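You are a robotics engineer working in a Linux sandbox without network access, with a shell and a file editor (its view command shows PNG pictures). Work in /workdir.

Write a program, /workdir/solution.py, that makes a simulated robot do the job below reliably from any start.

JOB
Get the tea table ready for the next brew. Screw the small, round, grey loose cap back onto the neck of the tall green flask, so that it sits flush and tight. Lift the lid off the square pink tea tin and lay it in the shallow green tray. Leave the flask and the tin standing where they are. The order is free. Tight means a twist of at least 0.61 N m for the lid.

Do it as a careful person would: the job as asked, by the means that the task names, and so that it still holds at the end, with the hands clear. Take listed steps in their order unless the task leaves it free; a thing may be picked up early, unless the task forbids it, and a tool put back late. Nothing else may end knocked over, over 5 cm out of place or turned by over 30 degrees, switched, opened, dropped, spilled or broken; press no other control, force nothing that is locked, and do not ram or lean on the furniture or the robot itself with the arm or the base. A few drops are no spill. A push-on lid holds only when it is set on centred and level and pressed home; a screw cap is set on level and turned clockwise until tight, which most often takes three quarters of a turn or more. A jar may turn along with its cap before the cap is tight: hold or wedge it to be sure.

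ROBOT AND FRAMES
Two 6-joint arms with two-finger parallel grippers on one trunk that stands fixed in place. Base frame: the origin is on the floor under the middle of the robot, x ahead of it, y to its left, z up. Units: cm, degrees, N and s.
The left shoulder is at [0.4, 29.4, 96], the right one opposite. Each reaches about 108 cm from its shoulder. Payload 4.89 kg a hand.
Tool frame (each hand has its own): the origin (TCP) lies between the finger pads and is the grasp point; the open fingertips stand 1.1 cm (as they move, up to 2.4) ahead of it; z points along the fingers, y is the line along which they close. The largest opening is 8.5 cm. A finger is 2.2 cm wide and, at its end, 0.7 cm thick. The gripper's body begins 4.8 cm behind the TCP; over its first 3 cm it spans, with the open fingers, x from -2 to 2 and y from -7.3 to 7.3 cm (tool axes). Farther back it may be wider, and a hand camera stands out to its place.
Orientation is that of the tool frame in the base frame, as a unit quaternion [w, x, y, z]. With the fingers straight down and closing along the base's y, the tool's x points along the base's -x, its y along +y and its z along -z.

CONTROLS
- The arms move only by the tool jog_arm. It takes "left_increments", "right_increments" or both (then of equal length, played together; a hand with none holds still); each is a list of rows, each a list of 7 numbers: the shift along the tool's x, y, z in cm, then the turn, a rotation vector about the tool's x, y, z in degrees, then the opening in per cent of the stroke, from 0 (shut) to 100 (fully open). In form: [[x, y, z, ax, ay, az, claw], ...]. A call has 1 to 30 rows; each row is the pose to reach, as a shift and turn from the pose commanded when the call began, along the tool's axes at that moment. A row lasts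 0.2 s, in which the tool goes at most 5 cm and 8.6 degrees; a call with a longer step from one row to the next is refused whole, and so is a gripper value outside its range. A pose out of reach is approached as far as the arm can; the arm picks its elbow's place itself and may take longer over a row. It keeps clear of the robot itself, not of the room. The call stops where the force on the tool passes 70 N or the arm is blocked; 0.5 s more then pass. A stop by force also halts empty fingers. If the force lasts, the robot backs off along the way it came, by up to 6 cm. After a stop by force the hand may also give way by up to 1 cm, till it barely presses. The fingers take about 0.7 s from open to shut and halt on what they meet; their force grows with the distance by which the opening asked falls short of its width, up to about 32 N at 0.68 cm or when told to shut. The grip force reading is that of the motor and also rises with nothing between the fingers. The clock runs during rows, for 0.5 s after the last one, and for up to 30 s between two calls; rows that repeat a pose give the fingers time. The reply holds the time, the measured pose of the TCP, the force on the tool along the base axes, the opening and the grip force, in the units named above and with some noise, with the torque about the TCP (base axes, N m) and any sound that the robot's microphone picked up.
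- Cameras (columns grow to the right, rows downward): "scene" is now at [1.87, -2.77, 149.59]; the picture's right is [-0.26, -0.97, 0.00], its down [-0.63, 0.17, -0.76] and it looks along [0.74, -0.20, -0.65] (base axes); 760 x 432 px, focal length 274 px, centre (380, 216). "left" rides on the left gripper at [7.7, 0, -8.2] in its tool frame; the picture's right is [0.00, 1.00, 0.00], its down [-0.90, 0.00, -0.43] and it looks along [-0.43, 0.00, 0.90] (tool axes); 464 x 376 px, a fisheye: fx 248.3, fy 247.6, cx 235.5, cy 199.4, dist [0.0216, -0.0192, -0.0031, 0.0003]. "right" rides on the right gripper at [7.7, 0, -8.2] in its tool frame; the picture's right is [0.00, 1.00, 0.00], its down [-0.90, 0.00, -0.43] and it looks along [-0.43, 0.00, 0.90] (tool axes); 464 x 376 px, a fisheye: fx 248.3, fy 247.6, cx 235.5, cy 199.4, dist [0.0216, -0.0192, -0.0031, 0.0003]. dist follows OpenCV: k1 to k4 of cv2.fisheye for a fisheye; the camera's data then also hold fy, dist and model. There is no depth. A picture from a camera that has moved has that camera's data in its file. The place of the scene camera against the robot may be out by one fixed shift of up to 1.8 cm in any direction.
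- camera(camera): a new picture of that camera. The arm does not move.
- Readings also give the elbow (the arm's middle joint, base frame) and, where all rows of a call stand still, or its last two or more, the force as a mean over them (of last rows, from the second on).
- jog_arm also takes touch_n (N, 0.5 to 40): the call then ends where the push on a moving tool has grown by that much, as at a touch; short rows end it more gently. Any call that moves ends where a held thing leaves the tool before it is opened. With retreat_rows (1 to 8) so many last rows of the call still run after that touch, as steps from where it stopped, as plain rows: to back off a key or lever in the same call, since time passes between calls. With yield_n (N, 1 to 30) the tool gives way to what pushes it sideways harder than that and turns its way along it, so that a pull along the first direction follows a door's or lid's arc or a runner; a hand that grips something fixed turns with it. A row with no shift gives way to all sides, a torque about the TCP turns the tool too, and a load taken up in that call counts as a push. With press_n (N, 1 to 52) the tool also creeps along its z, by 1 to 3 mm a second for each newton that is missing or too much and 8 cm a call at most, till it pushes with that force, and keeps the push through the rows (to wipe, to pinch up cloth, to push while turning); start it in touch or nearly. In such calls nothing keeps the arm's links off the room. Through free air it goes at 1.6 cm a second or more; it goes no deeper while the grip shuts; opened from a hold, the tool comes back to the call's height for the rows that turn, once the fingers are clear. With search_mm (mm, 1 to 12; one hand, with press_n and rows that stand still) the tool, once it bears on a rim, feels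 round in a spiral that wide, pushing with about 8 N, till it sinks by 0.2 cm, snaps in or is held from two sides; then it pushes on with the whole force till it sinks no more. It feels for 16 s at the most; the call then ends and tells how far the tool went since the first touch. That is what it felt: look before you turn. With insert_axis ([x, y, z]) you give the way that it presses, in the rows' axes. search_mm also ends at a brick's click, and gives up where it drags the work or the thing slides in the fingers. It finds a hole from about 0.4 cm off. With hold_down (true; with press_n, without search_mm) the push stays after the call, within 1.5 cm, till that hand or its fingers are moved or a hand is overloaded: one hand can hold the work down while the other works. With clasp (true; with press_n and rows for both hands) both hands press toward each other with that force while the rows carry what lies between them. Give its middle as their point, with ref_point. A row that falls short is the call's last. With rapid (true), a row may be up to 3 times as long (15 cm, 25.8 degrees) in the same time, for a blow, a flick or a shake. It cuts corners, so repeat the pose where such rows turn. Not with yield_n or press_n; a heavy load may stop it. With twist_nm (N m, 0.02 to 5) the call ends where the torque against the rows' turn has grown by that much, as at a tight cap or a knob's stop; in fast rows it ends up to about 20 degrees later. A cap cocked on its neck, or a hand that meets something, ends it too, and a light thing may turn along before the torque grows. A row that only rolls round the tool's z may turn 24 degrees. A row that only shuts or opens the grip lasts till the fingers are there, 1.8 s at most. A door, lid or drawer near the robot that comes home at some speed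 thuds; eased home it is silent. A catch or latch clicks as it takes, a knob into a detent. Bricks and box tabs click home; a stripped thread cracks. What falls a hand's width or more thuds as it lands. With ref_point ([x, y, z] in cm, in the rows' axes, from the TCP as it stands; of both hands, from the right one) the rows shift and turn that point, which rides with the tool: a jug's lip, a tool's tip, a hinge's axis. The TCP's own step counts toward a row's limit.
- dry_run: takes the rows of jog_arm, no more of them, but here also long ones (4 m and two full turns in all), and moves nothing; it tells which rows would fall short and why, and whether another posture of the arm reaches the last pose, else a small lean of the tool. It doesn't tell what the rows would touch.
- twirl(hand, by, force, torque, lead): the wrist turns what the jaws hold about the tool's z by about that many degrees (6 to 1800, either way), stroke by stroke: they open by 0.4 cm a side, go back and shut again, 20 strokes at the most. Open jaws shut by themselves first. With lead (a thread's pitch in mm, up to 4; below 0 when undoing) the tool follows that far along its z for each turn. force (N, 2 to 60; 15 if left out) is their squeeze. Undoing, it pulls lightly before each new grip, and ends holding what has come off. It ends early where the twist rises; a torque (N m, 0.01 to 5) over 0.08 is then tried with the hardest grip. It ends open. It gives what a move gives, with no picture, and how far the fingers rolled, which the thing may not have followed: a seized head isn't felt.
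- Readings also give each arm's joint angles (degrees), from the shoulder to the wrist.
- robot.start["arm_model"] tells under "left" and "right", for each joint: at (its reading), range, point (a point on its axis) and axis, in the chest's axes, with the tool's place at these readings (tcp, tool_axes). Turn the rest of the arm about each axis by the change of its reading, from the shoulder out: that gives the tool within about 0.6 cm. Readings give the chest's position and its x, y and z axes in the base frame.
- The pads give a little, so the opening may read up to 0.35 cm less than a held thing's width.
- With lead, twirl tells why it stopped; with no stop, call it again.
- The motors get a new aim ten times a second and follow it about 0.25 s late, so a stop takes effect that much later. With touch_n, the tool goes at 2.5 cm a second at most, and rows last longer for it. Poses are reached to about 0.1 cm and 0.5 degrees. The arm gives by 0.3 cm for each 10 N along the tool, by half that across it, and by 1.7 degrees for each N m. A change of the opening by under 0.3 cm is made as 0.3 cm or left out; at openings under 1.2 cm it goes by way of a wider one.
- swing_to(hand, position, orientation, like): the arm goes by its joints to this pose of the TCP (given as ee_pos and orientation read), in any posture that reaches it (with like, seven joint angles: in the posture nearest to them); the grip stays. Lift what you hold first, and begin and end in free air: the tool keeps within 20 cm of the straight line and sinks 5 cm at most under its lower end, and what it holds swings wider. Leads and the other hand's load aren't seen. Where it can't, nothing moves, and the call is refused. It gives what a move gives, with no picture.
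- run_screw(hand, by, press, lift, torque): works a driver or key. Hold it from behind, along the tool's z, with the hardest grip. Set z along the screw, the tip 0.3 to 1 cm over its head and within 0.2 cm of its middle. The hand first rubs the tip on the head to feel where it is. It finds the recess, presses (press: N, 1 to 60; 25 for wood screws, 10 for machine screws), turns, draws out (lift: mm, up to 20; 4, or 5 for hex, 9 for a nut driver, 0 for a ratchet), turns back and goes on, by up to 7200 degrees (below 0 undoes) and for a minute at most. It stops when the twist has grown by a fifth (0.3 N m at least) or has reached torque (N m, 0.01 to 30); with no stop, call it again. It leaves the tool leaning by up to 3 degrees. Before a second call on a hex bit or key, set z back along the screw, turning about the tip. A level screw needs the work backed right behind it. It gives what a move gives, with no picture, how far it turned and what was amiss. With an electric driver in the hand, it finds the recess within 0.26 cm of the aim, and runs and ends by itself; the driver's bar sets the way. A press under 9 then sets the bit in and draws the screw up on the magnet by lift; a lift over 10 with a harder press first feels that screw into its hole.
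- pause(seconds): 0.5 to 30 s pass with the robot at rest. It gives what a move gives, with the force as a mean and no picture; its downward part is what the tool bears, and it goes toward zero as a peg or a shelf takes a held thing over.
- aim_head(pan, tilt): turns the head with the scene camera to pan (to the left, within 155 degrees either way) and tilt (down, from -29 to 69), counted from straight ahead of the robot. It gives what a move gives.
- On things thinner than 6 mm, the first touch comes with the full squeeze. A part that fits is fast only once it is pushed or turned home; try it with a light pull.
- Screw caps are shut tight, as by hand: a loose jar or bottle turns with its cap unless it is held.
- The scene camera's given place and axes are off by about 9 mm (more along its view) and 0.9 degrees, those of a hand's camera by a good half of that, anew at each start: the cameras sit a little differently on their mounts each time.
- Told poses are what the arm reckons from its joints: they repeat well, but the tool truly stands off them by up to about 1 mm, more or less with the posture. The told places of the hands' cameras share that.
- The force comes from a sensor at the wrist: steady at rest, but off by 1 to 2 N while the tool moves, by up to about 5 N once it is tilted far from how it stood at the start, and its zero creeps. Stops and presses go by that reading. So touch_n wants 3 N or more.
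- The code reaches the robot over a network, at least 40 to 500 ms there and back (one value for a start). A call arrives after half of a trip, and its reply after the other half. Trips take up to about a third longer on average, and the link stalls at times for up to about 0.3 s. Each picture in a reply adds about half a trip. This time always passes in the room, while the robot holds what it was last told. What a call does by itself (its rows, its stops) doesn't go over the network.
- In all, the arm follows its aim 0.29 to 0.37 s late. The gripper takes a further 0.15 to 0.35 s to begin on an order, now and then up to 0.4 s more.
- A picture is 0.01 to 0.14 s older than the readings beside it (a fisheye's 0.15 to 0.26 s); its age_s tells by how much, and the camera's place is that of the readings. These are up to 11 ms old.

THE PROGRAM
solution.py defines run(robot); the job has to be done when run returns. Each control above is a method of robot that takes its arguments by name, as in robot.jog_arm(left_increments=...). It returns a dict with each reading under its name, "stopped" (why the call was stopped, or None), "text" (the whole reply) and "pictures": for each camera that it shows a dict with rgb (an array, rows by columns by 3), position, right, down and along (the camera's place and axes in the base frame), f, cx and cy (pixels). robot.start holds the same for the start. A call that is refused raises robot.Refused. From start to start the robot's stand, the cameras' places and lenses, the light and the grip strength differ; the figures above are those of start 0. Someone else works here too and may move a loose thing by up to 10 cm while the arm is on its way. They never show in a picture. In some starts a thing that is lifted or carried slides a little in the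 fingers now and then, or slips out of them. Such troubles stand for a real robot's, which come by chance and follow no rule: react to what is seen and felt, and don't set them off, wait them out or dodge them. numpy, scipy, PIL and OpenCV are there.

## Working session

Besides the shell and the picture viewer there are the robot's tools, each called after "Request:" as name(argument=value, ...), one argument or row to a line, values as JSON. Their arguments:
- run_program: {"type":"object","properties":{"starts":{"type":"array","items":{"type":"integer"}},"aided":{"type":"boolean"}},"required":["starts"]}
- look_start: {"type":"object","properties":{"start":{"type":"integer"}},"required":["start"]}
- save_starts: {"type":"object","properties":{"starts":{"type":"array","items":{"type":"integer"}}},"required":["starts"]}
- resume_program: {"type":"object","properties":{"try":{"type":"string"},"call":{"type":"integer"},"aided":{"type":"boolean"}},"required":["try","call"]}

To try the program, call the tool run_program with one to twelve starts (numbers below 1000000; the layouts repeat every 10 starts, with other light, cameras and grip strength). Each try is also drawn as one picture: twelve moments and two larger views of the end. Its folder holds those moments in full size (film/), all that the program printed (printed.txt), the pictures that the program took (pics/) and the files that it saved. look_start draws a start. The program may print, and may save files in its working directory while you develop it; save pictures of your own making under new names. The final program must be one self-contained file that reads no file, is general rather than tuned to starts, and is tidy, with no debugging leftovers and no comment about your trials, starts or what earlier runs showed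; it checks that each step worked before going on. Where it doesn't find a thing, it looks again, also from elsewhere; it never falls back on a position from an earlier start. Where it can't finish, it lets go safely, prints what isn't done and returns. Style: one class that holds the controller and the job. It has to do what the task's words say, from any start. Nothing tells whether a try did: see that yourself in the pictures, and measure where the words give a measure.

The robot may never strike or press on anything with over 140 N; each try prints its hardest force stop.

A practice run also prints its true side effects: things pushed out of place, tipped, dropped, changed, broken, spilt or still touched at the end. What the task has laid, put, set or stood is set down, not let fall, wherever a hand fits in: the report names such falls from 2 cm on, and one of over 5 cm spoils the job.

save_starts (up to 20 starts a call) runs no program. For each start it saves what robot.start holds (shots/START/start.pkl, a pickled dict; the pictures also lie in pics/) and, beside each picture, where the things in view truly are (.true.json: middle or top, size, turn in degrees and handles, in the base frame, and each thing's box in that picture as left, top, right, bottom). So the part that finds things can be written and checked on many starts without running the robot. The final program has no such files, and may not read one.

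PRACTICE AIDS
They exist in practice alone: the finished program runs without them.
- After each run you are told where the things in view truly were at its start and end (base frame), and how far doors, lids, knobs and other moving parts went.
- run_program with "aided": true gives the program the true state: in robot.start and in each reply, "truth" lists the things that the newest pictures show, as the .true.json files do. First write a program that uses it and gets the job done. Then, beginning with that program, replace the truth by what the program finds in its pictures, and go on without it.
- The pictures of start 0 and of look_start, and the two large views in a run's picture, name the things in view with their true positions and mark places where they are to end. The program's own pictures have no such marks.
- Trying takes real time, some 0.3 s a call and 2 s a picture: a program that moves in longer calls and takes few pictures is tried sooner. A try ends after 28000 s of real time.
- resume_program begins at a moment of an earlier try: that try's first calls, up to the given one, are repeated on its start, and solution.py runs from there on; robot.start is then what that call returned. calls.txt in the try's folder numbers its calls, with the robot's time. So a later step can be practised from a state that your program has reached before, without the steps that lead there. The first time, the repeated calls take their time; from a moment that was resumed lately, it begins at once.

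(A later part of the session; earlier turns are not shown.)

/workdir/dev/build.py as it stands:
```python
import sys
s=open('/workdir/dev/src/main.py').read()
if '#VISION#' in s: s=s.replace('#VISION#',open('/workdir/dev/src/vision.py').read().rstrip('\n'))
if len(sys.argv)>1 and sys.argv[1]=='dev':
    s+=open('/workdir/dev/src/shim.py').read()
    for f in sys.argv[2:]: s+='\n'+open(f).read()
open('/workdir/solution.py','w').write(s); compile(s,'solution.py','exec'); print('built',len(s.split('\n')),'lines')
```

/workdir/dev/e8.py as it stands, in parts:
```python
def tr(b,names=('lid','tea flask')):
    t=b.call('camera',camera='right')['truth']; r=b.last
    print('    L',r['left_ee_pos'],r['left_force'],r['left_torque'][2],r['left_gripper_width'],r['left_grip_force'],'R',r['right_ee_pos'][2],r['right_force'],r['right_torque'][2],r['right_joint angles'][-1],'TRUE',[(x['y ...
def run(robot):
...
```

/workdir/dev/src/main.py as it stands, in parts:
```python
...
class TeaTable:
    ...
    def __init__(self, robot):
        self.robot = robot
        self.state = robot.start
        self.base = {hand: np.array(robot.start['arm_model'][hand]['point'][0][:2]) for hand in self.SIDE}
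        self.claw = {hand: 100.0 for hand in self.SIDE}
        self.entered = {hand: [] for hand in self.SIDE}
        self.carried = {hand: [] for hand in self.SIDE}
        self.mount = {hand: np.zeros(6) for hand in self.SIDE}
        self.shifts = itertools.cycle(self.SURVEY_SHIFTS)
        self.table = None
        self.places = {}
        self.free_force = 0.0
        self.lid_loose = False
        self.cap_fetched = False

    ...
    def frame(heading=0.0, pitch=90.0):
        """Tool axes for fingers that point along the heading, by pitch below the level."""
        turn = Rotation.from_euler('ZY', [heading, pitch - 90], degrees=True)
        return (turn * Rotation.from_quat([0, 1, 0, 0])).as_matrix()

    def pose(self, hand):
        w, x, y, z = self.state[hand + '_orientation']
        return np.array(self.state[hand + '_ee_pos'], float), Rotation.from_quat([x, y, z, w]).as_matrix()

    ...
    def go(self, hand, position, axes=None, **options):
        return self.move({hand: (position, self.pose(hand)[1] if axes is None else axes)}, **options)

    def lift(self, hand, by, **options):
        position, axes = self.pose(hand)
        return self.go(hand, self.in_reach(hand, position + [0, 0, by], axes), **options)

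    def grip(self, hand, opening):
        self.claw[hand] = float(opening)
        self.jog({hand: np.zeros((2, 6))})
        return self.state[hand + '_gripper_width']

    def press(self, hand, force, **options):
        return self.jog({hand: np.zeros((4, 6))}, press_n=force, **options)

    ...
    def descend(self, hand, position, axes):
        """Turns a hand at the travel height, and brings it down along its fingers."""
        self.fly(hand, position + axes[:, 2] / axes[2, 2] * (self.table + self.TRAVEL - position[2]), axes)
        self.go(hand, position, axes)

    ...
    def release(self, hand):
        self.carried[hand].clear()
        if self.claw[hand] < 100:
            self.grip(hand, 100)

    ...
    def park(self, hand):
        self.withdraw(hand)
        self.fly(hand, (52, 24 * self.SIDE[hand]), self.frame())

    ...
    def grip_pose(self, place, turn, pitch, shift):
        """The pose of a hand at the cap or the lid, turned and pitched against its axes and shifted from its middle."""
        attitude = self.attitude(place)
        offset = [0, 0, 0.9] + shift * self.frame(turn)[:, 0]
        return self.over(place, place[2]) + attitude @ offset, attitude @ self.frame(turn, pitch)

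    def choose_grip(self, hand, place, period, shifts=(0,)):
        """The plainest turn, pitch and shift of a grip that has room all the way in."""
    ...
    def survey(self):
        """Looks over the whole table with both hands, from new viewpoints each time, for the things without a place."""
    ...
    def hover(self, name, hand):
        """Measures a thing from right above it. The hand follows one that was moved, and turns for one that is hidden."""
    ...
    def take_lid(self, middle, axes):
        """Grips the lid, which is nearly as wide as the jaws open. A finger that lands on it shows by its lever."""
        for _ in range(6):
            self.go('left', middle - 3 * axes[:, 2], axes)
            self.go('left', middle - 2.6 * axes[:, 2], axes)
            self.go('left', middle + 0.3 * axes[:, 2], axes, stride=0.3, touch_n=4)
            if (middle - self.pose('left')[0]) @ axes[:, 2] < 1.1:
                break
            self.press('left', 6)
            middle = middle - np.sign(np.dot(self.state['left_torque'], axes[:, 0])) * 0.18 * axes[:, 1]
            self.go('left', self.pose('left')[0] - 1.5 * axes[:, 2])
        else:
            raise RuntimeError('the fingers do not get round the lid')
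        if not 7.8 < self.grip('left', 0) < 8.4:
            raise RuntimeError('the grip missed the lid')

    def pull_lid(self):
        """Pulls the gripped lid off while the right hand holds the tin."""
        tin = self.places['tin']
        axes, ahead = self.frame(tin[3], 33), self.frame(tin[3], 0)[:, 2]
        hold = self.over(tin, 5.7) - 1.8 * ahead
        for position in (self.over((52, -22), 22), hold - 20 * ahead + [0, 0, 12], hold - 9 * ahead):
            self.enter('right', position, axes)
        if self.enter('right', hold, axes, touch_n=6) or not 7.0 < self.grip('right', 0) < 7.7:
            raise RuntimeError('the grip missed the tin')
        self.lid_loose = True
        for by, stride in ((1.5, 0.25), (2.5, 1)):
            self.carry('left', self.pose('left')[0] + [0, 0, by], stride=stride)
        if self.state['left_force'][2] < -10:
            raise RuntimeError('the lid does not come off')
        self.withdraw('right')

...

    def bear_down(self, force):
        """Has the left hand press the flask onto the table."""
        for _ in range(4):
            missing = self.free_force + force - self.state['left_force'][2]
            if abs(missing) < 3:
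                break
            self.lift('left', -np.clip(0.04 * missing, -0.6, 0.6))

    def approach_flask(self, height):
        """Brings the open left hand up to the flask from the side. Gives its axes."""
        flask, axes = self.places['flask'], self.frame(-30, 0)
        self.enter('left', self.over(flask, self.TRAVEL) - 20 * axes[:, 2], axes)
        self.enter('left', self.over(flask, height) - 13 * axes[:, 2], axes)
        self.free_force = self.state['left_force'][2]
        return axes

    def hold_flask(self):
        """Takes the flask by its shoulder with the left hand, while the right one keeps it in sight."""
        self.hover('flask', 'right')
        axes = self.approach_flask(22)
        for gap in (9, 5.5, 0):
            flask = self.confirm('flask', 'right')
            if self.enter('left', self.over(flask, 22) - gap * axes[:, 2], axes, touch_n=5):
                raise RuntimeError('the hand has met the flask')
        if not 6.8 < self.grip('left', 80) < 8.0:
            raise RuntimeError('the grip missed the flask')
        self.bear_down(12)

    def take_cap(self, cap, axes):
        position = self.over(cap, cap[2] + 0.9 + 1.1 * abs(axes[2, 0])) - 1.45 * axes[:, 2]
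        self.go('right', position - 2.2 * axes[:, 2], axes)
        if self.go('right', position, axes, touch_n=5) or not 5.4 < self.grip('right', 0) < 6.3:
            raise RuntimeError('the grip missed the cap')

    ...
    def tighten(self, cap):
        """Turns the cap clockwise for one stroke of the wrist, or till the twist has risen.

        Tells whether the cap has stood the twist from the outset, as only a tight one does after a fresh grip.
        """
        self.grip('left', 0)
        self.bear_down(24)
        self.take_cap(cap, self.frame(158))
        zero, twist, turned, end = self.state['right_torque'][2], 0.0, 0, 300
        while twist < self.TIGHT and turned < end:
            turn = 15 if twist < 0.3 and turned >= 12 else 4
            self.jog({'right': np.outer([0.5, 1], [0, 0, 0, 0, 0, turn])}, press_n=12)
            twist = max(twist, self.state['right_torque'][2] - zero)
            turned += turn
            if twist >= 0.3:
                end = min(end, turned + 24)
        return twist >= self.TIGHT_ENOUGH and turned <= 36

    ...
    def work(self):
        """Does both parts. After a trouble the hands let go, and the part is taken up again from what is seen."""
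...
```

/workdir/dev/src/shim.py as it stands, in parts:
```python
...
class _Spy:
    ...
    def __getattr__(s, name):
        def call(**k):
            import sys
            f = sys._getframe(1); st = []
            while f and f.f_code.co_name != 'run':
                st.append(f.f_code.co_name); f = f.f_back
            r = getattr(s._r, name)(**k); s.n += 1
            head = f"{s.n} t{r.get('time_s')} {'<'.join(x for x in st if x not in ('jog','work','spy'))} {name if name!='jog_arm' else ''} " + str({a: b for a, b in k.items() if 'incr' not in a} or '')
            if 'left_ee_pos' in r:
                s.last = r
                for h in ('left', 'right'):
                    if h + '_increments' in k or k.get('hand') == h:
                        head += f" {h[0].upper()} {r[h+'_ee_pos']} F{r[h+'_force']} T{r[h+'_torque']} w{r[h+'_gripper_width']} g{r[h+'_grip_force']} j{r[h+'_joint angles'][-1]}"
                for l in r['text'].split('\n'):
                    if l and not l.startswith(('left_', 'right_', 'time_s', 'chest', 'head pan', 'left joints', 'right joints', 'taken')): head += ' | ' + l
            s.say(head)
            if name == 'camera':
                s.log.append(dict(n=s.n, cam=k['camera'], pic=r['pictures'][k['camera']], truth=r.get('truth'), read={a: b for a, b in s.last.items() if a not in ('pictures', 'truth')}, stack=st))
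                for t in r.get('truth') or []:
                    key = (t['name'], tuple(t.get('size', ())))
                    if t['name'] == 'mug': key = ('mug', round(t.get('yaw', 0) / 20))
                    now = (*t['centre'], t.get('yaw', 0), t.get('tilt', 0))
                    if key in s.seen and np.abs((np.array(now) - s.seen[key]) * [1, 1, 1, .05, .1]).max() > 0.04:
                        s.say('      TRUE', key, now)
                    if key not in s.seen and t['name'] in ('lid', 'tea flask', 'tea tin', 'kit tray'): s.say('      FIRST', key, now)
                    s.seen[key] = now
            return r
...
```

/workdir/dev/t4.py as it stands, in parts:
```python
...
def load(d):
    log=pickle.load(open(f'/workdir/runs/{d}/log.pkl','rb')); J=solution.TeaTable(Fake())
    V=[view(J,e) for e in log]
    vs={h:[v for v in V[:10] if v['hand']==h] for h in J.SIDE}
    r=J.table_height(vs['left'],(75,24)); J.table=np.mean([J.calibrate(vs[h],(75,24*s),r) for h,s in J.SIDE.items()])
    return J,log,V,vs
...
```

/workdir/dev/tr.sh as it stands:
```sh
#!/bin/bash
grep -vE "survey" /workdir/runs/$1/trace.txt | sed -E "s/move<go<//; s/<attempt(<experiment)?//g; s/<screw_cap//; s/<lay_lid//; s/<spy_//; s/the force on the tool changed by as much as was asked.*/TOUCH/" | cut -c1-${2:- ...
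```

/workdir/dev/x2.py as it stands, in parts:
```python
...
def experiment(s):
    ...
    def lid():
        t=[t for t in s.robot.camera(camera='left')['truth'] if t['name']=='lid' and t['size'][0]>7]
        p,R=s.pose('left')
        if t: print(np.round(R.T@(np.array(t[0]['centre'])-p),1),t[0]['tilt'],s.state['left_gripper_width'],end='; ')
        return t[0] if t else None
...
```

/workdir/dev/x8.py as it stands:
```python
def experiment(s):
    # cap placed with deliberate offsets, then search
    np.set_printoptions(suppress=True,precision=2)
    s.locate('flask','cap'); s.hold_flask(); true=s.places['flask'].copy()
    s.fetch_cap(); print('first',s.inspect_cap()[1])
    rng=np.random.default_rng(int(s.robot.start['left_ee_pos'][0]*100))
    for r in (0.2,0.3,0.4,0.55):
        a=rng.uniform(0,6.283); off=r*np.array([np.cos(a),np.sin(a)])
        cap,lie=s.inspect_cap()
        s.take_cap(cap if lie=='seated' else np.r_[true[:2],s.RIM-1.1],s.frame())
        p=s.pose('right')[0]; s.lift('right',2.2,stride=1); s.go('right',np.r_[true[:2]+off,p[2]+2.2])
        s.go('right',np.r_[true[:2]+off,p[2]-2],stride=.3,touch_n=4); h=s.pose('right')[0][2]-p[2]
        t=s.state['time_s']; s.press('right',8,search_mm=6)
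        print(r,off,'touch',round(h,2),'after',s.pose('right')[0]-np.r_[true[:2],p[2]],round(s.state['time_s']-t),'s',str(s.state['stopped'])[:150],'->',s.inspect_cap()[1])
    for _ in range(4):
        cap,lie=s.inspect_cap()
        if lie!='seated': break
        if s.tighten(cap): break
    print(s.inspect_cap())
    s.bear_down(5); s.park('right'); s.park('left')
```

Request:
run_program(
  starts=[0,1,2,5],
  aided=true,
)

```text
start 0: the program crashed; ended at 77 s after 52 calls; force stops 0; side effects: tea flask is still touched; tea flask/cap is still touched; picture: runs/025_start0/film.png
truly, at the start (base frame, cm): tea flask middle [75.0, -15.0, 92.9], turned 0.0 degrees; tea tin middle [77.0, 5.0, 85.6], turned 0.0 degrees
truly, at the end (base frame, cm): tea flask middle [75.1, -15.0, 92.9], turned 0.0 degrees; tea tin middle [77.0, 5.0, 85.6], turned 0.0 degrees; lid middle [75.1, -14.9, 105.6], turned 0.0 degrees; lid middle [77.0, 5.0, 90.7], turned 0.0 degrees; mug middle [100.0, -3.0, 84.7], turned 20.0 degrees; first aid drawer middle [72.0, -14.5, 66.8], slid to 0.0 (shut 0.0, open 31.2); mug middle [103.0, 10.0, 84.7], turned -20.0 degrees; kit tray middle [73.0, 22.0, 81.5], turned 0.0 degrees
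truly, parts that move: kettle lid turns from 0 (shut) to 82 (open) degrees: -0 at the start, -0 to -0 on the way, -0 at the end; kettle switch turns from 0 (shut) to 14 (open) degrees: 0 at the start, 0 to 0 on the way, 0 at the end; first aid drawer slides from 0 (shut) to 312 (open) mm: 0 at the start, 0 to 0 on the way, 0 at the end
first seated
Traceback (most recent call last):
  File "solution.py", line 804, in run
    (globals().get('experiment') or TeaTable.work)(job)
    ~~~~~~~~~~~~~~~~~~~~~~~~~~~~~~~~~~~~~~~~~~~~~~^^^^^
  File "solution.py", line 818, in experiment
    s.take_cap(cap if lie=='seated' else np.r_[true[:2],s.RIM-1.1],s.frame())
    ~~~~~~~~~~^^^^^^^^^^^^^^^^^^^^^^^^^^^^^^^^^^^^^^^^^^^^^^^^^^^^^^^^^^^^^^^
  File "solution.py", line 629, in take_cap
    if self.go('right', position, axes, touch_n=5) or not 5.4 < self.grip('right', 0) < 6.3:
                                                                ~~~~~~~~~^^^^^^^^^^^^
  File "solution.py", line 111, in grip
    self.jog({hand: np.zeros((2, 6))})
    ~~~~~~~~^^^^^^^^^^^^^^^^^^^^^^^^^^
  File "solution.py", line 86, in jog
    raise RuntimeError(stopped)
RuntimeError: stopped in row 2 (left hand): the held thing left the tool; the commanded pose is now the measured one

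start 1: the program crashed; ended at 102 s after 57 calls; force stops 0; side effects: none; picture: runs/025_start1/film.png
truly, at the start (base frame, cm): tea flask middle [70.0, -10.0, 92.9], turned 0.0 degrees; tea tin middle [72.0, 10.0, 85.6], turned 0.0 degrees; lid middle [72.0, 10.0, 90.7], turned 0.0 degrees; kit tray middle [68.0, 27.0, 81.5], turned 0.0 degrees
truly, at the end (base frame, cm): tea flask middle [70.0, -10.1, 92.9], turned 0.0 degrees; tea tin middle [72.0, 10.0, 85.6], turned 0.0 degrees; lid middle [70.1, -10.1, 105.6], turned 1.0 degrees; lid middle [72.0, 10.0, 90.7], turned 0.0 degrees; mug middle [95.0, 2.0, 84.7], turned 20.0 degrees; first aid drawer middle [67.0, -9.5, 66.8], slid to 0.0 (shut 0.0, open 31.2); mug middle [98.0, 15.0, 84.7], turned -20.0 degrees; kit tray middle [68.0, 27.0, 81.5], turned 0.0 degrees
truly, parts that move: kettle lid turns from 0 (shut) to 82 (open) degrees: -0 at the start, -0 to -0 on the way, -0 at the end; first aid drawer slides from 0 (shut) to 312 (open) mm: 0 at the start, 0 to 0 on the way, 0 at the end
first seated
Traceback (most recent call last):
  File "solution.py", line 804, in run
    (globals().get('experiment') or TeaTable.work)(job)
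    ~~~~~~~~~~~~~~~~~~~~~~~~~~~~~~~~~~~~~~~~~~~~~~^^^^^
  File "solution.py", line 822, in experiment
    print(r,off,'touch',round(h,2),'after',s.pose('right')[0]-np.r_[true[:2],p[2]],round(s.state['time_s']-t),'s',str(s.state['stopped'])[:150],'->',s.inspect_cap()[1])
                                                                                                                                                     ~~~~~~~~~~~~~^^
  File "solution.py", line 799, in spy_
    r = inner(*a, **k); spy.say('    ', name, [x for x in a if isinstance(x, (str, float, int))], [np.round(x, 2).tolist() if x is not None and not isinstance(x, (str, bool, np.bool_)) else x for x in (r if isinstance(r, tuple) else [r])]); return r
  File "solution.py", line 654, in inspect_cap
    self.lift('right', self.RIM + 3.5 - self.height('right'))
    ~~~~~~~~~^^^^^^^^^^^^^^^^^^^^^^^^^^^^^^^^^^^^^^^^^^^^^^^^
  File "solution.py", line 107, in lift
    return self.go(hand, self.in_reach(hand, position + [0, 0, by], axes), **options)
           ~~~~~~~^^^^^^^^^^^^^^^^^^^^^^^^^^^^^^^^^^^^^^^^^^^^^^^^^^^^^^^^^^^^^^^^^^^
  File "solution.py", line 103, in go
    return self.move({hand: (position, self.pose(hand)[1] if axes is None else axes)}, **options)
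           ~~~~~~~~~^^^^^^^^^^^^^^^^^^^^^^^^^^^^^^^^^^^^^^^^^^^^^^^^^^^^^^^^^^^^^^^^^^^^^^^^^^^^^
  File "solution.py", line 100, in move
    return self.jog({hand: np.outer(shares, way) for hand, way in ways.items()}, **options)
           ~~~~~~~~^^^^^^^^^^^^^^^^^^^^^^^^^^^^^^^^^^^^^^^^^^^^^^^^^^^^^^^^^^^^^^^^^^^^^^^^
  File "solution.py", line 86, in jog
    raise RuntimeError(stopped)
RuntimeError: stopped in row 2 (left hand): the held thing left the tool; the commanded pose is now the measured one

start 2: the program crashed; ended at 107 s after 68 calls; force stops 0; side effects: tea flask is still touched; tea flask/cap is still touched; picture: runs/025_start2/film.png
truly, at the start (base frame, cm): tea flask middle [75.0, -10.0, 92.9], turned 0.0 degrees; tea tin middle [77.0, 10.0, 85.6], turned 0.0 degrees
truly, at the end (base frame, cm): tea flask middle [75.0, -10.1, 92.9], turned 0.0 degrees; tea tin middle [77.0, 10.0, 85.6], turned 0.0 degrees; lid middle [75.1, -10.0, 107.7], turned 0.0 degrees; lid middle [77.0, 10.0, 90.7], turned 0.0 degrees; mug middle [100.0, 2.0, 84.7], turned 20.0 degrees; first aid drawer middle [72.0, -9.5, 66.8], slid to 0.0 (shut 0.0, open 31.2); mug middle [103.0, 15.0, 84.7], turned -20.0 degrees; kit tray middle [73.0, 27.0, 81.5], turned 0.0 degrees
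truly, parts that move: first aid drawer slides from 0 (shut) to 312 (open) mm: 0 at the start, 0 to 0 on the way, 0 at the end
first seated
0.2 [0.17 0.11] touch 1.14 after [-0.09  0.02  0.02] 7 s stopped in row 4 (right hand): it sank and bears again, or is held from two sides; the commanded pose is now the measured one -> seated
Traceback (most recent call last):
  File "solution.py", line 804, in run
    (globals().get('experiment') or TeaTable.work)(job)
    ~~~~~~~~~~~~~~~~~~~~~~~~~~~~~~~~~~~~~~~~~~~~~~^^^^^
  File "solution.py", line 819, in experiment
    p=s.pose('right')[0]; s.lift('right',2.2,stride=1); s.go('right',np.r_[true[:2]+off,p[2]+2.2])
                          ~~~~~~^^^^^^^^^^^^^^^^^^^^^^
  File "solution.py", line 107, in lift
    return self.go(hand, self.in_reach(hand, position + [0, 0, by], axes), **options)
           ~~~~~~~^^^^^^^^^^^^^^^^^^^^^^^^^^^^^^^^^^^^^^^^^^^^^^^^^^^^^^^^^^^^^^^^^^^
  File "solution.py", line 103, in go
    return self.move({hand: (position, self.pose(hand)[1] if axes is None else axes)}, **options)
           ~~~~~~~~~^^^^^^^^^^^^^^^^^^^^^^^^^^^^^^^^^^^^^^^^^^^^^^^^^^^^^^^^^^^^^^^^^^^^^^^^^^^^^
  File "solution.py", line 100, in move
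    return self.jog({hand: np.outer(shares, way) for hand, way in ways.items()}, **options)
           ~~~~~~~~^^^^^^^^^^^^^^^^^^^^^^^^^^^^^^^^^^^^^^^^^^^^^^^^^^^^^^^^^^^^^^^^^^^^^^^^
  File "solution.py", line 86, in jog
    raise RuntimeError(stopped)
RuntimeError: stopped in row 4 (left hand): the held thing left the tool; the commanded pose is now the measured one

start 5: the program ran to its end; ended at 307 s after 167 calls; force stops 0; side effects: none; picture: runs/025_start5/film.png
truly, at the start (base frame, cm): tea flask middle [75.0, -10.0, 92.9], turned 0.0 degrees; tea tin middle [77.0, 10.0, 85.6], turned 0.0 degrees; lid middle [77.0, 10.0, 90.7], turned 0.0 degrees
truly, at the end (base frame, cm): tea flask middle [74.4, -9.7, 92.9], turned 15.0 degrees; tea tin middle [77.0, 10.0, 85.6], turned 0.0 degrees; lid middle [74.4, -9.7, 105.3], turned 108.0 degrees; lid middle [77.0, 10.0, 90.7], turned 0.0 degrees; kit tray middle [73.0, 27.0, 81.5], turned 0.0 degrees
truly, parts that move: first aid drawer slides from 0 (shut) to 312 (open) mm: 0 at the start, 0 to 0 on the way, 0 at the end
first seated
0.2 [ 0.2 -0. ] touch 1.17 after [-0.08 -0.04  0.02] 7 s stopped in row 4 (right hand): it sank and bears again, or is held from two sides; the commanded pose is now the measured one -> seated
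0.3 [ 0.26 -0.15] touch 0.72 after [-0.18  0.49  0.65] 17 s None -> seated
0.4 [-0.19  0.35] touch 1.15 after [-0.59  0.34 -0.04] 9 s stopped in row 4 (right hand): it sank and bears again, or is held from two sides; the commanded pose is now the measured one -> seated
0.55 [-0.34  0.43] touch 1.13 after [-0.63  0.37 -0.02] 11 s stopped in row 4 (right hand): it sank and bears again, or is held from two sides; the commanded pose is now the measured one -> seated
(array([74.39, -9.74, 24.5 ,  0.  ,  0.  ,  0.  ]), 'seated')
```

```bash
cd /workdir/dev; python - <<'E'
p='/workdir/dev/src/shim.py'; s=open(p).read()
if "'(L'" not in s:
    s=s.replace("                for l in r['text']","                if 'right_increments' in k and 'left_increments' not in k and r['left_gripper_width'] < 8.3: head += '(L' + f\" z{r['left_ee_pos'][2]} F{r['left_force'][2]} w{r['left_gripper_width']} g{r['left_grip_force']})\"\n                for l in r['text']")
    open(p,'w').write(s)
import pickle
for r in ('025_start0','025_start1','025_start2','025_start5'):
    print(r)
    for e in pickle.load(open(f'/workdir/runs/{r}/log.pkl','rb'))[13:]:
        d=e['read']; print('  ',e['n'],e['stack'][1],d['left_ee_pos'],d['left_force'],d['left_gripper_width'],d['left_grip_force'])
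E
./tr.sh 025_start0 | grep -vE "search|fit|choose" | sed -n '/grip<hold_flask/,$p' | sed -E 's/ T\[[^]]*\]//' | cut -c1-150
```

```text
025_start0
   24 confirm [70.19, -12.06, 101.96] [2.5, -0.8, -0.2] 8.52 0.2
   29 hover [74.76, -14.85, 102.38] [1.1, 0.1, 9.0] 7.28 18.6
   32 confirm [74.77, -14.85, 102.38] [1.1, 0.1, 9.4] 7.28 18.6
   45 inspect_cap [74.73, -14.8, 102.74] [1.4, 0.2, 2.7] 6.92 18.2
   49 inspect_cap [74.73, -14.81, 102.75] [1.7, 0.2, 2.3] 6.92 18.1
025_start1
   24 confirm [65.3, -7.22, 101.98] [-1.6, -0.5, 0.6] 8.52 0.3
   29 hover [70.06, -9.99, 102.32] [-2.8, 2.2, 10.0] 7.44 20.8
   32 confirm [70.06, -9.99, 102.32] [-2.5, 1.7, 10.0] 7.44 20.6
   44 inspect_cap [70.03, -9.97, 102.52] [-1.5, -0.3, 4.8] 7.25 18.3
   48 inspect_cap [70.05, -9.99, 102.53] [-1.7, -0.3, 5.3] 7.2 17.7
025_start2
   24 confirm [70.25, -7.26, 102.0] [-0.9, 0.4, -0.1] 8.53 0.1
   29 hover [74.96, -10.03, 102.23] [-2.0, 0.8, 11.2] 7.48 28.3
   32 confirm [74.96, -10.03, 102.23] [-1.9, 0.9, 11.2] 7.48 28.3
   44 inspect_cap [74.89, -9.98, 102.43] [-2.9, 0.9, 4.2] 7.28 18.0
   48 inspect_cap [74.89, -9.98, 102.43] [-3.2, 0.9, 4.2] 7.28 17.1
   60 inspect_cap [74.88, -9.98, 102.75] [-1.1, 0.9, 2.7] 6.97 16.9
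   64 inspect_cap [74.88, -9.98, 102.77] [-1.0, 0.3, 3.5] 6.94 17.8
025_start5
   24 confirm [70.32, -7.31, 101.89] [-1.7, 0.8, 0.7] 8.53 0.1
   29 hover [75.0, -10.06, 102.23] [-3.6, 1.0, 11.2] 7.48 28.1
   32 confirm [75.0, -10.06, 102.24] [-3.6, 0.4, 11.2] 7.48 27.8
   44 inspect_cap [74.96, -10.02, 102.5] [-3.6, 1.0, 4.2] 7.25 19.2
   48 inspect_cap [74.96, -10.02, 102.5] [-3.5, 0.8, 4.2] 7.2 19.2
   60 inspect_cap [74.96, -10.05, 102.82] [-2.2, -0.1, 1.8] 6.89 0.8
   64 inspect_cap [74.96, -10.05, 102.82] [-2.3, -0.2, 1.5] 6.89 0.9
   76 inspect_cap [74.97, -10.07, 102.82] [-1.1, -0.1, 0.2] 6.85 0.0
   80 inspect_cap [74.96, -10.07, 102.83] [-1.3, -0.2, 0.4] 6.85 0.1
   92 inspect_cap [74.95, -10.08, 102.83] [-2.3, -0.3, 1.1] 6.85 0.0
   96 inspect_cap [74.95, -10.08, 102.83] [-2.5, -0.6, 1.0] 6.85 0.1
   108 inspect_cap [74.96, -10.07, 102.83] [-1.6, 0.6, 0.6] 6.85 0.5
   112 inspect_cap [74.96, -10.07, 102.83] [-1.4, 0.5, 0.5] 6.85 0.1
   145 inspect_cap [74.9, -9.98, 103.14] [-1.3, 2.5, 24.8] 6.32 29.0
   155 inspect_cap [74.86, -10.05, 103.14] [-1.5, 1.0, 24.9] 6.32 28.5
26 t36.9 grip<hold_flask<experiment   L [74.77, -14.86, 102.38] F[0.5, 0.3, 4.5] w7.28 g18.8 j0.3
27 t38.0 lift<bear_down<hold_flask<experiment   L [74.76, -14.85, 102.38] F[0.8, 0.7, 9.6] w7.28 g18.2 j0.3
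28 t39.9 fly<hover<fetch_cap<experiment   R [79.99, -30.01, 113.02] F[-0.3, 0.1, 0.2] w8.52 g0.1 j-1.3
29 tNone look<hover<fetch_cap<experiment camera {'camera': 'right'}
30 t41.1 fly<descend<fetch_cap<experiment   R [79.97, -29.8, 112.98] F[-0.3, -0.4, -0.1] w8.52 g0.0 j-1.1
31 t43.6 descend<fetch_cap<experiment   R [79.93, -29.78, 87.93] F[-0.1, 0.0, 0.2] w8.52 g0.1 j-0.6
32 tNone look<confirm<fetch_cap<experiment camera {'camera': 'right'}
33 t44.9 take_cap<fetch_cap<experiment   R [79.85, -29.87, 84.54] F[0.0, 0.2, 0.6] w8.52 g0.0 j-1.2
34 t46.6 take_cap<fetch_cap<experiment  {'touch_n': 5} R [79.87, -29.79, 82.38] F[0.2, 0.0, -0.4] w8.52 g0.1 j-0.6
35 t48.9 grip<take_cap<fetch_cap<experiment   R [79.82, -29.79, 82.4] F[1.1, -0.5, 1.9] w5.72 g32.0 j-0.6
36 t51.6 carry<fetch_cap<experiment   R [79.99, -29.76, 110.32] F[-0.1, -0.1, -0.3] w5.72 g31.4 j-0.6
37 t53.5 carry<fetch_cap<experiment   R [74.9, -14.75, 110.41] F[-0.1, -0.5, -0.3] w5.72 g31.6 j11.5
38 t54.6 carry<fetch_cap<experiment   R [74.88, -14.87, 109.45] F[-0.2, 0.4, 0.6] w5.72 g31.5 j10.8
39 t56.5 carry<fetch_cap<experiment  {'touch_n': 4} R [74.9, -14.85, 108.22] F[-0.6, 0.1, 0.3] w5.72 g31.3 j10.8 | stopped in row 7 (right hand): TOU
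41 t64.9 grip<release<inspect_cap<experiment   R [75.02, -15.05, 107.09] F[-0.5, 0.0, 0.2] w8.52 g0.1 j10.8
42 t66.0 lift<inspect_cap<experiment   R [74.96, -15.06, 109.25] F[-0.6, -0.4, -0.4] w8.52 g0.0 j10.8
43 t67.1 inspect_cap<experiment   R [74.95, -14.81, 111.83] F[-0.7, 0.2, -0.6] w8.52 g0.1 j11.0
44 t68.1 inspect_cap<experiment   R [74.95, -14.81, 111.83] F[-0.4, 0.4, -0.9] w8.52 g0.1 j10.9
45 tNone look<inspect_cap<experiment camera {'camera': 'right'}
      TRUE ('tea flask', (10.0, 10.0, 25.8)) (75.1, -15.0, 92.9, 0.0, 0)
      TRUE ('lid', (5.8, 5.8, 1.8)) (75.1, -15.0, 105.6, 0.0, 0)
     inspect_cap [] [[74.98, -14.83, 24.62, 0.0, 0.0, 0.0], 'seated']
46 t69.5 lift<inspect_cap<experiment   R [74.92, -14.91, 109.3] F[-0.2, 0.1, 0.0] w8.52 g0.1 j10.9
47 t70.5 inspect_cap<experiment   R [75.01, -14.84, 111.8] F[-0.4, 0.2, -0.4] w8.52 g0.0 j10.9
48 t71.6 inspect_cap<experiment   R [74.91, -14.81, 111.8] F[-0.2, -0.2, -0.5] w8.52 g0.1 j11.2
49 tNone look<inspect_cap<experiment camera {'camera': 'right'}
     inspect_cap [] [[75.0, -14.83, 24.6, 0.0, 0.0, 0.0], 'seated']
50 t73.0 take_cap<experiment   R [74.99, -14.82, 109.13] F[-0.2, 0.4, 0.2] w8.52 g0.1 j11.5
51 t74.7 take_cap<experiment  {'touch_n': 5} R [75.02, -14.81, 106.97] F[-0.1, 0.2, 0.0] w8.52 g0.0 j11.1
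52 t77.3 grip<take_cap<experiment   R [74.97, -14.94, 107.03] F[-1.3, -1.3, 0.3] w5.72 g31.7 j11.2 | stopped in row 2 (left hand): the held thing lef
```

```bash
cd /workdir/dev; python - <<'E'
p='/workdir/dev/src/main.py'; s=open(p).read()
def rep(a,b):
    global s
    assert s.count(a)==1,(s.count(a),a); s=s.replace(a,b)
a=s.index("    def bear_down(self, force):"); b=s.index("    def approach_flask")
s=s[:a]+'''    def bear_down(self, force):
        """Has the left hand press the flask onto the table, and keep that up."""
        self.press('left', force, insert_axis=[1, 0, 0], hold_down=True)

'''+s[b:]
rep("""        self.bear_down(12)
""","""        self.bear_down(12)
        self.grip('left', 0)
        self.bear_down(24)
""")
rep("""        self.grip('left', 0)
        self.bear_down(24)
        self.take_cap(cap, self.frame(158))""","""        self.take_cap(cap, self.frame(158))""")
rep("""        self.free_force = self.state['left_force'][2]
""","")
rep("""        self.free_force = 0.0
""","")
open(p,'w').write(s)
E
sed -i 's/for r in (0.2,0.3,0.4,0.55)/for r in (0.25,0.4)/' x8.py; python build.py dev x8.py
```

```text
built 824 lines
```

Request:
run_program(
  starts=[0,5],
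  aided=true,
)

```text
start 0: the program ran to its end; ended at 208 s after 137 calls; force stops 0; side effects: none; picture: runs/026_start0/film.png
truly, at the start (base frame, cm): tea flask middle [75.0, -15.0, 92.9], turned 0.0 degrees; tea tin middle [77.0, 5.0, 85.6], turned 0.0 degrees
truly, at the end (base frame, cm): tea flask middle [75.0, -14.9, 92.9], turned 0.0 degrees; tea tin middle [77.0, 5.0, 85.6], turned 0.0 degrees; lid middle [75.0, -14.9, 105.3], turned 96.0 degrees; lid middle [77.0, 5.0, 90.7], turned 0.0 degrees; kit tray middle [73.0, 22.0, 81.5], turned 0.0 degrees
truly, parts that move: kettle lid turns from 0 (shut) to 82 (open) degrees: -0 at the start, -0 to -0 on the way, -0 at the end; kettle switch turns from 0 (shut) to 14 (open) degrees: 0 at the start, 0 to 0 on the way, 0 at the end; first aid drawer slides from 0 (shut) to 312 (open) mm: 0 at the start, 0 to 0 on the way, 0 at the end
first seated
0.25 [-0.2  -0.16] touch 1.16 after [ 0.05 -0.1   0.01] 5 s stopped in row 4 (right hand): it sank and bears again, or is held from two sides; the commanded pose is now the measured one -> seated
0.4 [0.02 0.4 ] touch 1.2 after [-0.01 -0.08  0.01] 7 s stopped in row 4 (right hand): it sank and bears again, or is held from two sides; the commanded pose is now the measured one -> seated
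(array([ 74.96, -14.72,  24.35,   0.  ,   0.  ,   0.  ]), 'seated')

start 5: the program ran to its end; ended at 234 s after 135 calls; force stops 0; side effects: none; picture: runs/026_start5/film.png
truly, at the start (base frame, cm): tea flask middle [75.0, -10.0, 92.9], turned 0.0 degrees; tea tin middle [77.0, 10.0, 85.6], turned 0.0 degrees; lid middle [77.0, 10.0, 90.7], turned 0.0 degrees
truly, at the end (base frame, cm): tea flask middle [75.0, -10.1, 92.9], turned -1.0 degrees; tea tin middle [77.0, 10.0, 85.6], turned 0.0 degrees; lid middle [75.0, -10.1, 105.3], turned 99.0 degrees; lid middle [77.0, 10.0, 90.7], turned 0.0 degrees; kit tray middle [73.0, 27.0, 81.5], turned 0.0 degrees
truly, parts that move: first aid drawer slides from 0 (shut) to 312 (open) mm: 0 at the start, 0 to 0 on the way, 0 at the end
first seated
0.25 [ 0.25 -0.01] touch 1.18 after [-0.03 -0.04  0.  ] 7 s stopped in row 4 (right hand): it sank and bears again, or is held from two sides; the commanded pose is now the measured one -> seated
0.4 [ 0.34 -0.2 ] touch 1.19 after [-0.02 -0.06  0.02] 8 s stopped in row 4 (right hand): it sank and bears again, or is held from two sides; the commanded pose is now the measured one -> seated
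(array([ 74.99, -10.17,  24.45,   0.  ,   0.  ,   0.  ]), 'seated')
```

```bash
cd /workdir/dev; ./tr.sh 026_start0 250 | grep -vE "search \[|fit|choose" | sed -n '/grip<hold_flask/,$p' | sed -E 's/<experiment//; s/\{[^}]*\}//; s/ T\[[-0-9.]*, [-0-9.]*, / Tz[/; s/ j[-0-9.]+//' | grep -E " L |tighten|TOUCH|sank|TRUE" | cut -c1-160 | awk '/^[0-9]+ t[0-9.]+ tighten/ {n++; if (n>5 && n<16) next} {print}'
```

```text
26 t36.8 grip<hold_flask   L [74.9, -14.88, 102.41] F[-0.3, -0.2, 5.4] Tz[-0.05] w7.28 g17.4
27 t38.3 press<bear_down<hold_flask   L [74.85, -14.88, 102.36] F[-0.1, -0.2, 11.4] Tz[-0.15] w7.28 g17.4
28 t39.8 grip<hold_flask   L [74.86, -14.87, 102.36] F[-0.9, -1.3, 13.1] Tz[-0.06] w7.28 g31.1
29 t41.3 press<bear_down<hold_flask   L [74.83, -14.87, 102.35] F[-0.7, -1.0, 24.7] Tz[0.03] w7.28 g30.8
41 t61.6 carry<fetch_cap   R [75.04, -14.95, 107.02] F[-0.5, 0.7, -0.9] Tz[0.0] w5.72 g31.5(L z102.36 F24.4 w7.28 g31.1) | stopped in row 10 (right hand): TOUCH
      TRUE ('tea flask', (10.0, 10.0, 25.8)) (75.1, -14.9, 92.9, 0.0, 0)
      TRUE ('lid', (5.8, 5.8, 1.8)) (75.1, -14.9, 105.5, 0.0, 0)
56 t79.9 experiment   R [74.76, -14.97, 108.16] F[-1.2, 0.2, 1.8] Tz[0.01] w5.72 g31.3(L z102.38 F24.1 w7.24 g30.6) | stopped in row 7 (right hand): TOUCH
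72 t103.5 experiment   R [74.97, -14.46, 108.25] F[-0.7, 0.1, 1.3] Tz[-0.01] w5.72 g31.4(L z102.38 F23.2 w7.24 g30.5) | stopped in row 6 (right hand): TOUCH
83 t124.6 take_cap<tighten   R [75.11, -14.79, 109.11] F[-0.2, 0.1, 0.6] Tz[-0.01] w8.52 g0.0(L z102.39 F24.6 w7.24 g30.1)
84 t126.3 take_cap<tighten   R [74.97, -14.69, 106.98] F[0.2, -0.8, -0.4] Tz[-0.01] w8.52 g0.0(L z102.39 F24.5 w7.24 g30.1)
85 t128.6 grip<take_cap<tighten   R [74.97, -14.81, 106.96] F[-1.5, -4.9, 1.2] Tz[-0.01] w5.72 g31.5(L z102.4 F24.6 w7.24 g30.6)
86 t129.7 tighten   R [74.96, -14.81, 106.95] F[-1.2, -5.1, 10.8] Tz[0.04] w5.72 g32.0(L z102.4 F24.5 w7.24 g30.2)
87 t130.8 tighten   R [74.97, -14.8, 106.95] F[-1.2, -4.5, 10.3] Tz[0.04] w5.72 g31.9(L z102.4 F24.4 w7.24 g29.7)
88 t131.9 tighten   R [74.96, -14.8, 106.95] F[-1.2, -4.3, 12.1] Tz[0.03] w5.72 g31.9(L z102.4 F24.8 w7.24 g29.8)
89 t133.0 tighten   R [74.99, -14.77, 106.93] F[-1.8, -0.7, 12.4] Tz[0.04] w5.72 g31.6(L z102.4 F24.7 w7.24 g29.8)
90 t134.1 tighten   R [75.01, -14.75, 106.93] F[2.0, -2.2, 12.5] Tz[0.06] w5.72 g31.3(L z102.4 F24.0 w7.24 g29.9)
101 t146.2 tighten   R [75.21, -15.0, 106.74] F[3.1, -8.0, 12.0] Tz[0.06] w5.72 g31.1(L z102.41 F24.3 w7.24 g30.6)
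102 t147.3 tighten   R [75.17, -15.01, 106.74] F[2.5, -9.2, 11.8] Tz[0.03] w5.72 g30.6(L z102.41 F23.7 w7.24 g30.0)
103 t148.4 tighten   R [75.11, -15.01, 106.73] F[2.3, -9.4, 11.7] Tz[0.05] w5.72 g30.8(L z102.41 F23.2 w7.24 g29.7)
104 t149.7 tighten   R [75.08, -15.02, 106.71] F[-0.2, -8.2, 11.6] Tz[0.39] w5.68 g30.8(L z102.41 F23.1 w7.24 g30.1)
105 t150.7 tighten   R [75.06, -14.98, 106.7] F[-0.7, -8.8, 11.5] Tz[0.5] w5.68 g30.3(L z102.41 F23.2 w7.24 g30.5)
106 t151.8 tighten   R [75.04, -14.98, 106.68] F[-0.4, -8.6, 11.7] Tz[0.62] w5.68 g30.4(L z102.4 F23.2 w7.24 g29.6)
107 t152.9 tighten   R [75.05, -14.94, 106.67] F[-2.1, -8.0, 12.6] Tz[0.78] w5.68 g30.8(L z102.41 F23.3 w7.24 g30.6)
108 t154.0 tighten   R [75.02, -14.91, 106.67] F[-2.2, -6.4, 12.5] Tz[0.85] w5.68 g30.4(L z102.4 F22.9 w7.24 g30.6)
109 t155.1 tighten   R [75.02, -14.88, 106.66] F[-1.4, -4.7, 11.6] Tz[1.0] w5.68 g30.6(L z102.41 F23.5 w7.24 g30.5)
     tighten [] [False]
      TRUE ('tea flask', (10.0, 10.0, 25.8)) (75.0, -14.9, 92.9, 0.0, 0)
      TRUE ('lid', (5.8, 5.8, 1.8)) (75.0, -14.9, 105.3, 97.0, 0)
115 t169.6 take_cap<tighten   R [74.97, -14.63, 108.88] F[-0.2, 0.1, 0.0] Tz[-0.01] w8.52 g0.1(L z102.41 F24.4 w7.24 g29.3)
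116 t171.4 take_cap<tighten   R [74.99, -14.75, 106.61] F[0.0, 0.2, 0.1] Tz[0.0] w8.52 g0.0(L z102.41 F24.5 w7.24 g29.7)
117 t173.7 grip<take_cap<tighten   R [74.98, -14.85, 106.62] F[2.2, -2.4, -0.4] Tz[0.0] w5.8 g31.4(L z102.41 F24.2 w7.24 g30.3)
118 t174.8 tighten   R [75.03, -14.87, 106.58] F[1.7, -4.3, 15.0] Tz[0.59] w5.76 g31.1(L z102.41 F23.8 w7.24 g29.8)
119 t175.9 tighten   R [74.99, -14.87, 106.51] F[0.6, -4.6, 12.0] Tz[0.68] w5.72 g30.6(L z102.41 F23.8 w7.24 g29.6)
120 t177.0 tighten   R [74.97, -14.84, 106.47] F[0.6, -4.2, 11.1] Tz[0.81] w5.72 g29.7(L z102.41 F24.1 w7.24 g30.4)
121 t178.1 tighten   R [74.96, -14.83, 106.44] F[0.1, -4.2, 11.5] Tz[1.03] w5.72 g29.6(L z102.41 F23.7 w7.24 g30.1)
     tighten [] [True]
      TRUE ('lid', (5.8, 5.8, 1.8)) (75.0, -14.9, 105.3, 96.0, 0)
127 t189.6 press<bear_down   L [74.91, -14.82, 102.52] F[-0.1, -0.5, 5.4] Tz[0.02] w7.16 g27.7
131 t197.5 grip<release<withdraw<park   L [74.98, -14.84, 102.4] F[2.8, -0.8, -0.3] Tz[-0.04] w8.52 g0.0
132 t198.8 withdraw<park   L [70.15, -12.07, 102.07] F[2.4, -0.4, -0.2] Tz[-0.09] w8.52 g0.0
133 t199.9 withdraw<park   L [67.14, -10.38, 102.02] F[2.7, -1.0, -0.2] Tz[-0.02] w8.52 g0.0
134 t201.1 withdraw<park   L [63.72, -8.39, 102.07] F[3.3, -0.8, 0.0] Tz[-0.09] w8.52 g0.0
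135 t202.8 withdraw<park   L [57.62, -4.91, 113.02] F[2.3, -0.8, -0.2] Tz[-0.04] w8.52 g0.0
136 t205.9 withdraw<park   L [51.9, 22.05, 118.03] F[0.3, -0.5, 0.5] Tz[0.04] w8.52 g0.0
137 t207.6 fly<park   L [52.05, 23.92, 113.05] F[-0.4, -0.1, 0.6] Tz[0.01] w8.52 g0.1
```

```bash
cd /workdir/dev; cat > x9.py <<'E'
def experiment(s):
    np.set_printoptions(suppress=True)
    k=CASES[int(round(s.robot.start['left_ee_pos'][0]*100))]
    s.survey()
    old=dict(s.places)
    c=s.hover('cap','right'); a=np.radians(ANG[k]); d=10*np.array([np.cos(a),np.sin(a)])
    while np.linalg.norm(c[:2]+d-s.places['flask'][:2])<9.5: d*=0.97
    print('cap moved by',d.round(1))
    goal=np.r_[c[:2]+d,c[2:]]
    g=s.choose_grip('right',goal,30); p,ax=s.grip_pose(c,*g); s.descend('right',p-7*ax[:,2],ax); s.take_cap(c,ax)
    s.lift('right',1); s.go('right',s.pose('right')[0]+np.r_[d,0],stride=1)
    s.go('right',s.pose('right')[0]-[0,0,1.5],stride=.3,touch_n=3); s.release('right'); s.go('right',s.pose('right')[0]-8*ax[:,2]); s.park('right')
    s.places=old
    s.lay_lid=lambda:None
    s.work()
ANG=[110,150,70,180,20,-60,130,90,-150,100,135,0]
CASES={k:i for i,k in enumerate([3629,5143,4472,3574,3607,5146,3693,4345,5185,4461,4456,4988])}
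E
python build.py dev x9.py
```

```text
built 821 lines
```

Request:
run_program(
  starts=[0,1,2,3,4,5,6],
  aided=true,
)

```text
start 0: the program ran to its end; ended at 193 s after 119 calls; force stops 0; side effects: none; picture: runs/027_start0/film.png
truly, at the start (base frame, cm): tea flask middle [75.0, -15.0, 92.9], turned 0.0 degrees; tea tin middle [77.0, 5.0, 85.6], turned 0.0 degrees
truly, at the end (base frame, cm): tea flask middle [75.0, -14.9, 92.9], turned 0.0 degrees; tea tin middle [77.0, 5.0, 85.6], turned 0.0 degrees; lid middle [75.0, -14.9, 105.3], turned 98.0 degrees; lid middle [77.0, 5.0, 90.7], turned 0.0 degrees; kit tray middle [73.0, 22.0, 81.5], turned 0.0 degrees
truly, parts that move: kettle lid turns from 0 (shut) to 82 (open) degrees: -0 at the start, -0 to -0 on the way, -0 at the end; kettle switch turns from 0 (shut) to 14 (open) degrees: 0 at the start, 0 to 0 on the way, 0 at the end; first aid drawer slides from 0 (shut) to 312 (open) mm: 0 at the start, 0 to 0 on the way, 0 at the end
cap moved by [-2.2  6. ]
The lid lies in the tray and the cap is tight.

start 1: the program ran to its end; ended at 232 s after 117 calls; force stops 0; side effects: none; picture: runs/027_start1/film.png
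truly, at the start (base frame, cm): tea flask middle [70.0, -10.0, 92.9], turned 0.0 degrees; tea tin middle [72.0, 10.0, 85.6], turned 0.0 degrees; lid middle [72.0, 10.0, 90.7], turned 0.0 degrees; kit tray middle [68.0, 27.0, 81.5], turned 0.0 degrees
truly, at the end (base frame, cm): tea flask middle [70.1, -10.0, 92.9], turned 0.0 degrees; tea tin middle [72.0, 10.0, 85.6], turned 0.0 degrees; lid middle [70.1, -10.0, 105.3], turned 101.0 degrees; lid middle [72.0, 10.0, 90.7], turned 0.0 degrees; kit tray middle [68.0, 27.0, 81.5], turned 0.0 degrees
truly, parts that move: kettle lid turns from 0 (shut) to 82 (open) degrees: -0 at the start, -0 to -0 on the way, -0 at the end; first aid drawer slides from 0 (shut) to 312 (open) mm: 0 at the start, 0 to 0 on the way, 0 at the end
cap moved by [-8.7  5. ]
The lid lies in the tray and the cap is tight.

start 2: the program ran to its end; ended at 205 s after 118 calls; force stops 0; side effects: none; picture: runs/027_start2/film.png
truly, at the start (base frame, cm): tea flask middle [75.0, -10.0, 92.9], turned 0.0 degrees; tea tin middle [77.0, 10.0, 85.6], turned 0.0 degrees
truly, at the end (base frame, cm): tea flask middle [74.9, -10.1, 92.9], turned 0.0 degrees; tea tin middle [77.0, 10.0, 85.6], turned 0.0 degrees; lid middle [74.9, -10.1, 105.3], turned 98.0 degrees; lid middle [77.0, 10.0, 90.7], turned 0.0 degrees; kit tray middle [73.0, 27.0, 81.5], turned 0.0 degrees
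truly, parts that move: first aid drawer slides from 0 (shut) to 312 (open) mm: 0 at the start, 0 to 0 on the way, 0 at the end
cap moved by [3.4 9.4]
The lid lies in the tray and the cap is tight.

start 3: the program ran to its end; ended at 228 s after 120 calls; force stops 0; side effects: none; picture: runs/027_start3/film.png
truly, at the start (base frame, cm): tea flask middle [75.0, -15.0, 92.9], turned 0.0 degrees; tea tin middle [77.0, 5.0, 85.6], turned 0.0 degrees
truly, at the end (base frame, cm): tea flask middle [75.1, -14.9, 92.9], turned -1.0 degrees; tea tin middle [77.0, 5.0, 85.6], turned 0.0 degrees; lid middle [75.1, -14.9, 105.3], turned 96.0 degrees; lid middle [77.0, 5.0, 90.7], turned 0.0 degrees; kit tray middle [73.0, 22.0, 81.5], turned 0.0 degrees
truly, parts that move: kettle lid turns from 0 (shut) to 82 (open) degrees: -0 at the start, -0 to -0 on the way, -0 at the end; kettle switch turns from 0 (shut) to 14 (open) degrees: 0 at the start, 0 to 0 on the way, 0 at the end; first aid drawer slides from 0 (shut) to 312 (open) mm: 0 at the start, 0 to 0 on the way, 0 at the end
cap moved by [-10.   0.]
The lid lies in the tray and the cap is tight.

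start 4: the program ran to its end; ended at 223 s after 118 calls; force stops 0; side effects: none; picture: runs/027_start4/film.png
truly, at the start (base frame, cm): tea flask middle [70.0, -10.0, 92.9], turned 0.0 degrees; tea tin middle [72.0, 10.0, 85.6], turned 0.0 degrees
truly, at the end (base frame, cm): tea flask middle [70.0, -10.1, 92.9], turned 0.0 degrees; tea tin middle [72.0, 10.0, 85.6], turned 0.0 degrees; lid middle [70.0, -10.1, 105.3], turned 99.0 degrees; lid middle [72.0, 10.0, 90.7], turned 0.0 degrees; kit tray middle [68.0, 27.0, 81.5], turned 0.0 degrees
truly, parts that move: kettle lid turns from 0 (shut) to 82 (open) degrees: -0 at the start, -0 to -0 on the way, -0 at the end; first aid drawer slides from 0 (shut) to 312 (open) mm: 0 at the start, 0 to 0 on the way, 0 at the end
cap moved by [9.4 3.4]
The lid lies in the tray and the cap is tight.

start 5: the program ran to its end; ended at 209 s after 118 calls; force stops 0; side effects: none; picture: runs/027_start5/film.png
truly, at the start (base frame, cm): tea flask middle [75.0, -10.0, 92.9], turned 0.0 degrees; tea tin middle [77.0, 10.0, 85.6], turned 0.0 degrees; lid middle [77.0, 10.0, 90.7], turned 0.0 degrees
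truly, at the end (base frame, cm): tea flask middle [75.1, -10.0, 92.9], turned -1.0 degrees; tea tin middle [77.0, 10.0, 85.6], turned 0.0 degrees; lid middle [75.1, -10.0, 105.3], turned 98.0 degrees; lid middle [77.0, 10.0, 90.7], turned 0.0 degrees; kit tray middle [73.0, 27.0, 81.5], turned 0.0 degrees
truly, parts that move: first aid drawer slides from 0 (shut) to 312 (open) mm: 0 at the start, 0 to 0 on the way, 0 at the end
cap moved by [ 5.  -8.7]
The lid lies in the tray and the cap is tight.

start 6: the program ran to its end; ended at 205 s after 119 calls; force stops 0; side effects: none; picture: runs/027_start6/film.png
truly, at the start (base frame, cm): tea flask middle [75.0, -15.0, 92.9], turned 0.0 degrees; tea tin middle [77.0, 5.0, 85.6], turned 0.0 degrees
truly, at the end (base frame, cm): tea flask middle [75.0, -15.0, 92.9], turned 0.0 degrees; tea tin middle [77.0, 5.0, 85.6], turned 0.0 degrees; lid middle [75.0, -15.0, 105.3], turned 98.0 degrees; lid middle [77.0, 5.0, 90.7], turned 0.0 degrees; kit tray middle [73.0, 22.0, 81.5], turned 0.0 degrees
truly, parts that move: kettle lid turns from 0 (shut) to 82 (open) degrees: -0 at the start, -0 to -0 on the way, -0 at the end; kettle switch turns from 0 (shut) to 14 (open) degrees: 0 at the start, 0 to 0 on the way, 0 at the end; first aid drawer slides from 0 (shut) to 312 (open) mm: 0 at the start, 0 to 0 on the way, 0 at the end
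cap moved by [-4.2  5. ]
The lid lies in the tray and the cap is tight.
```

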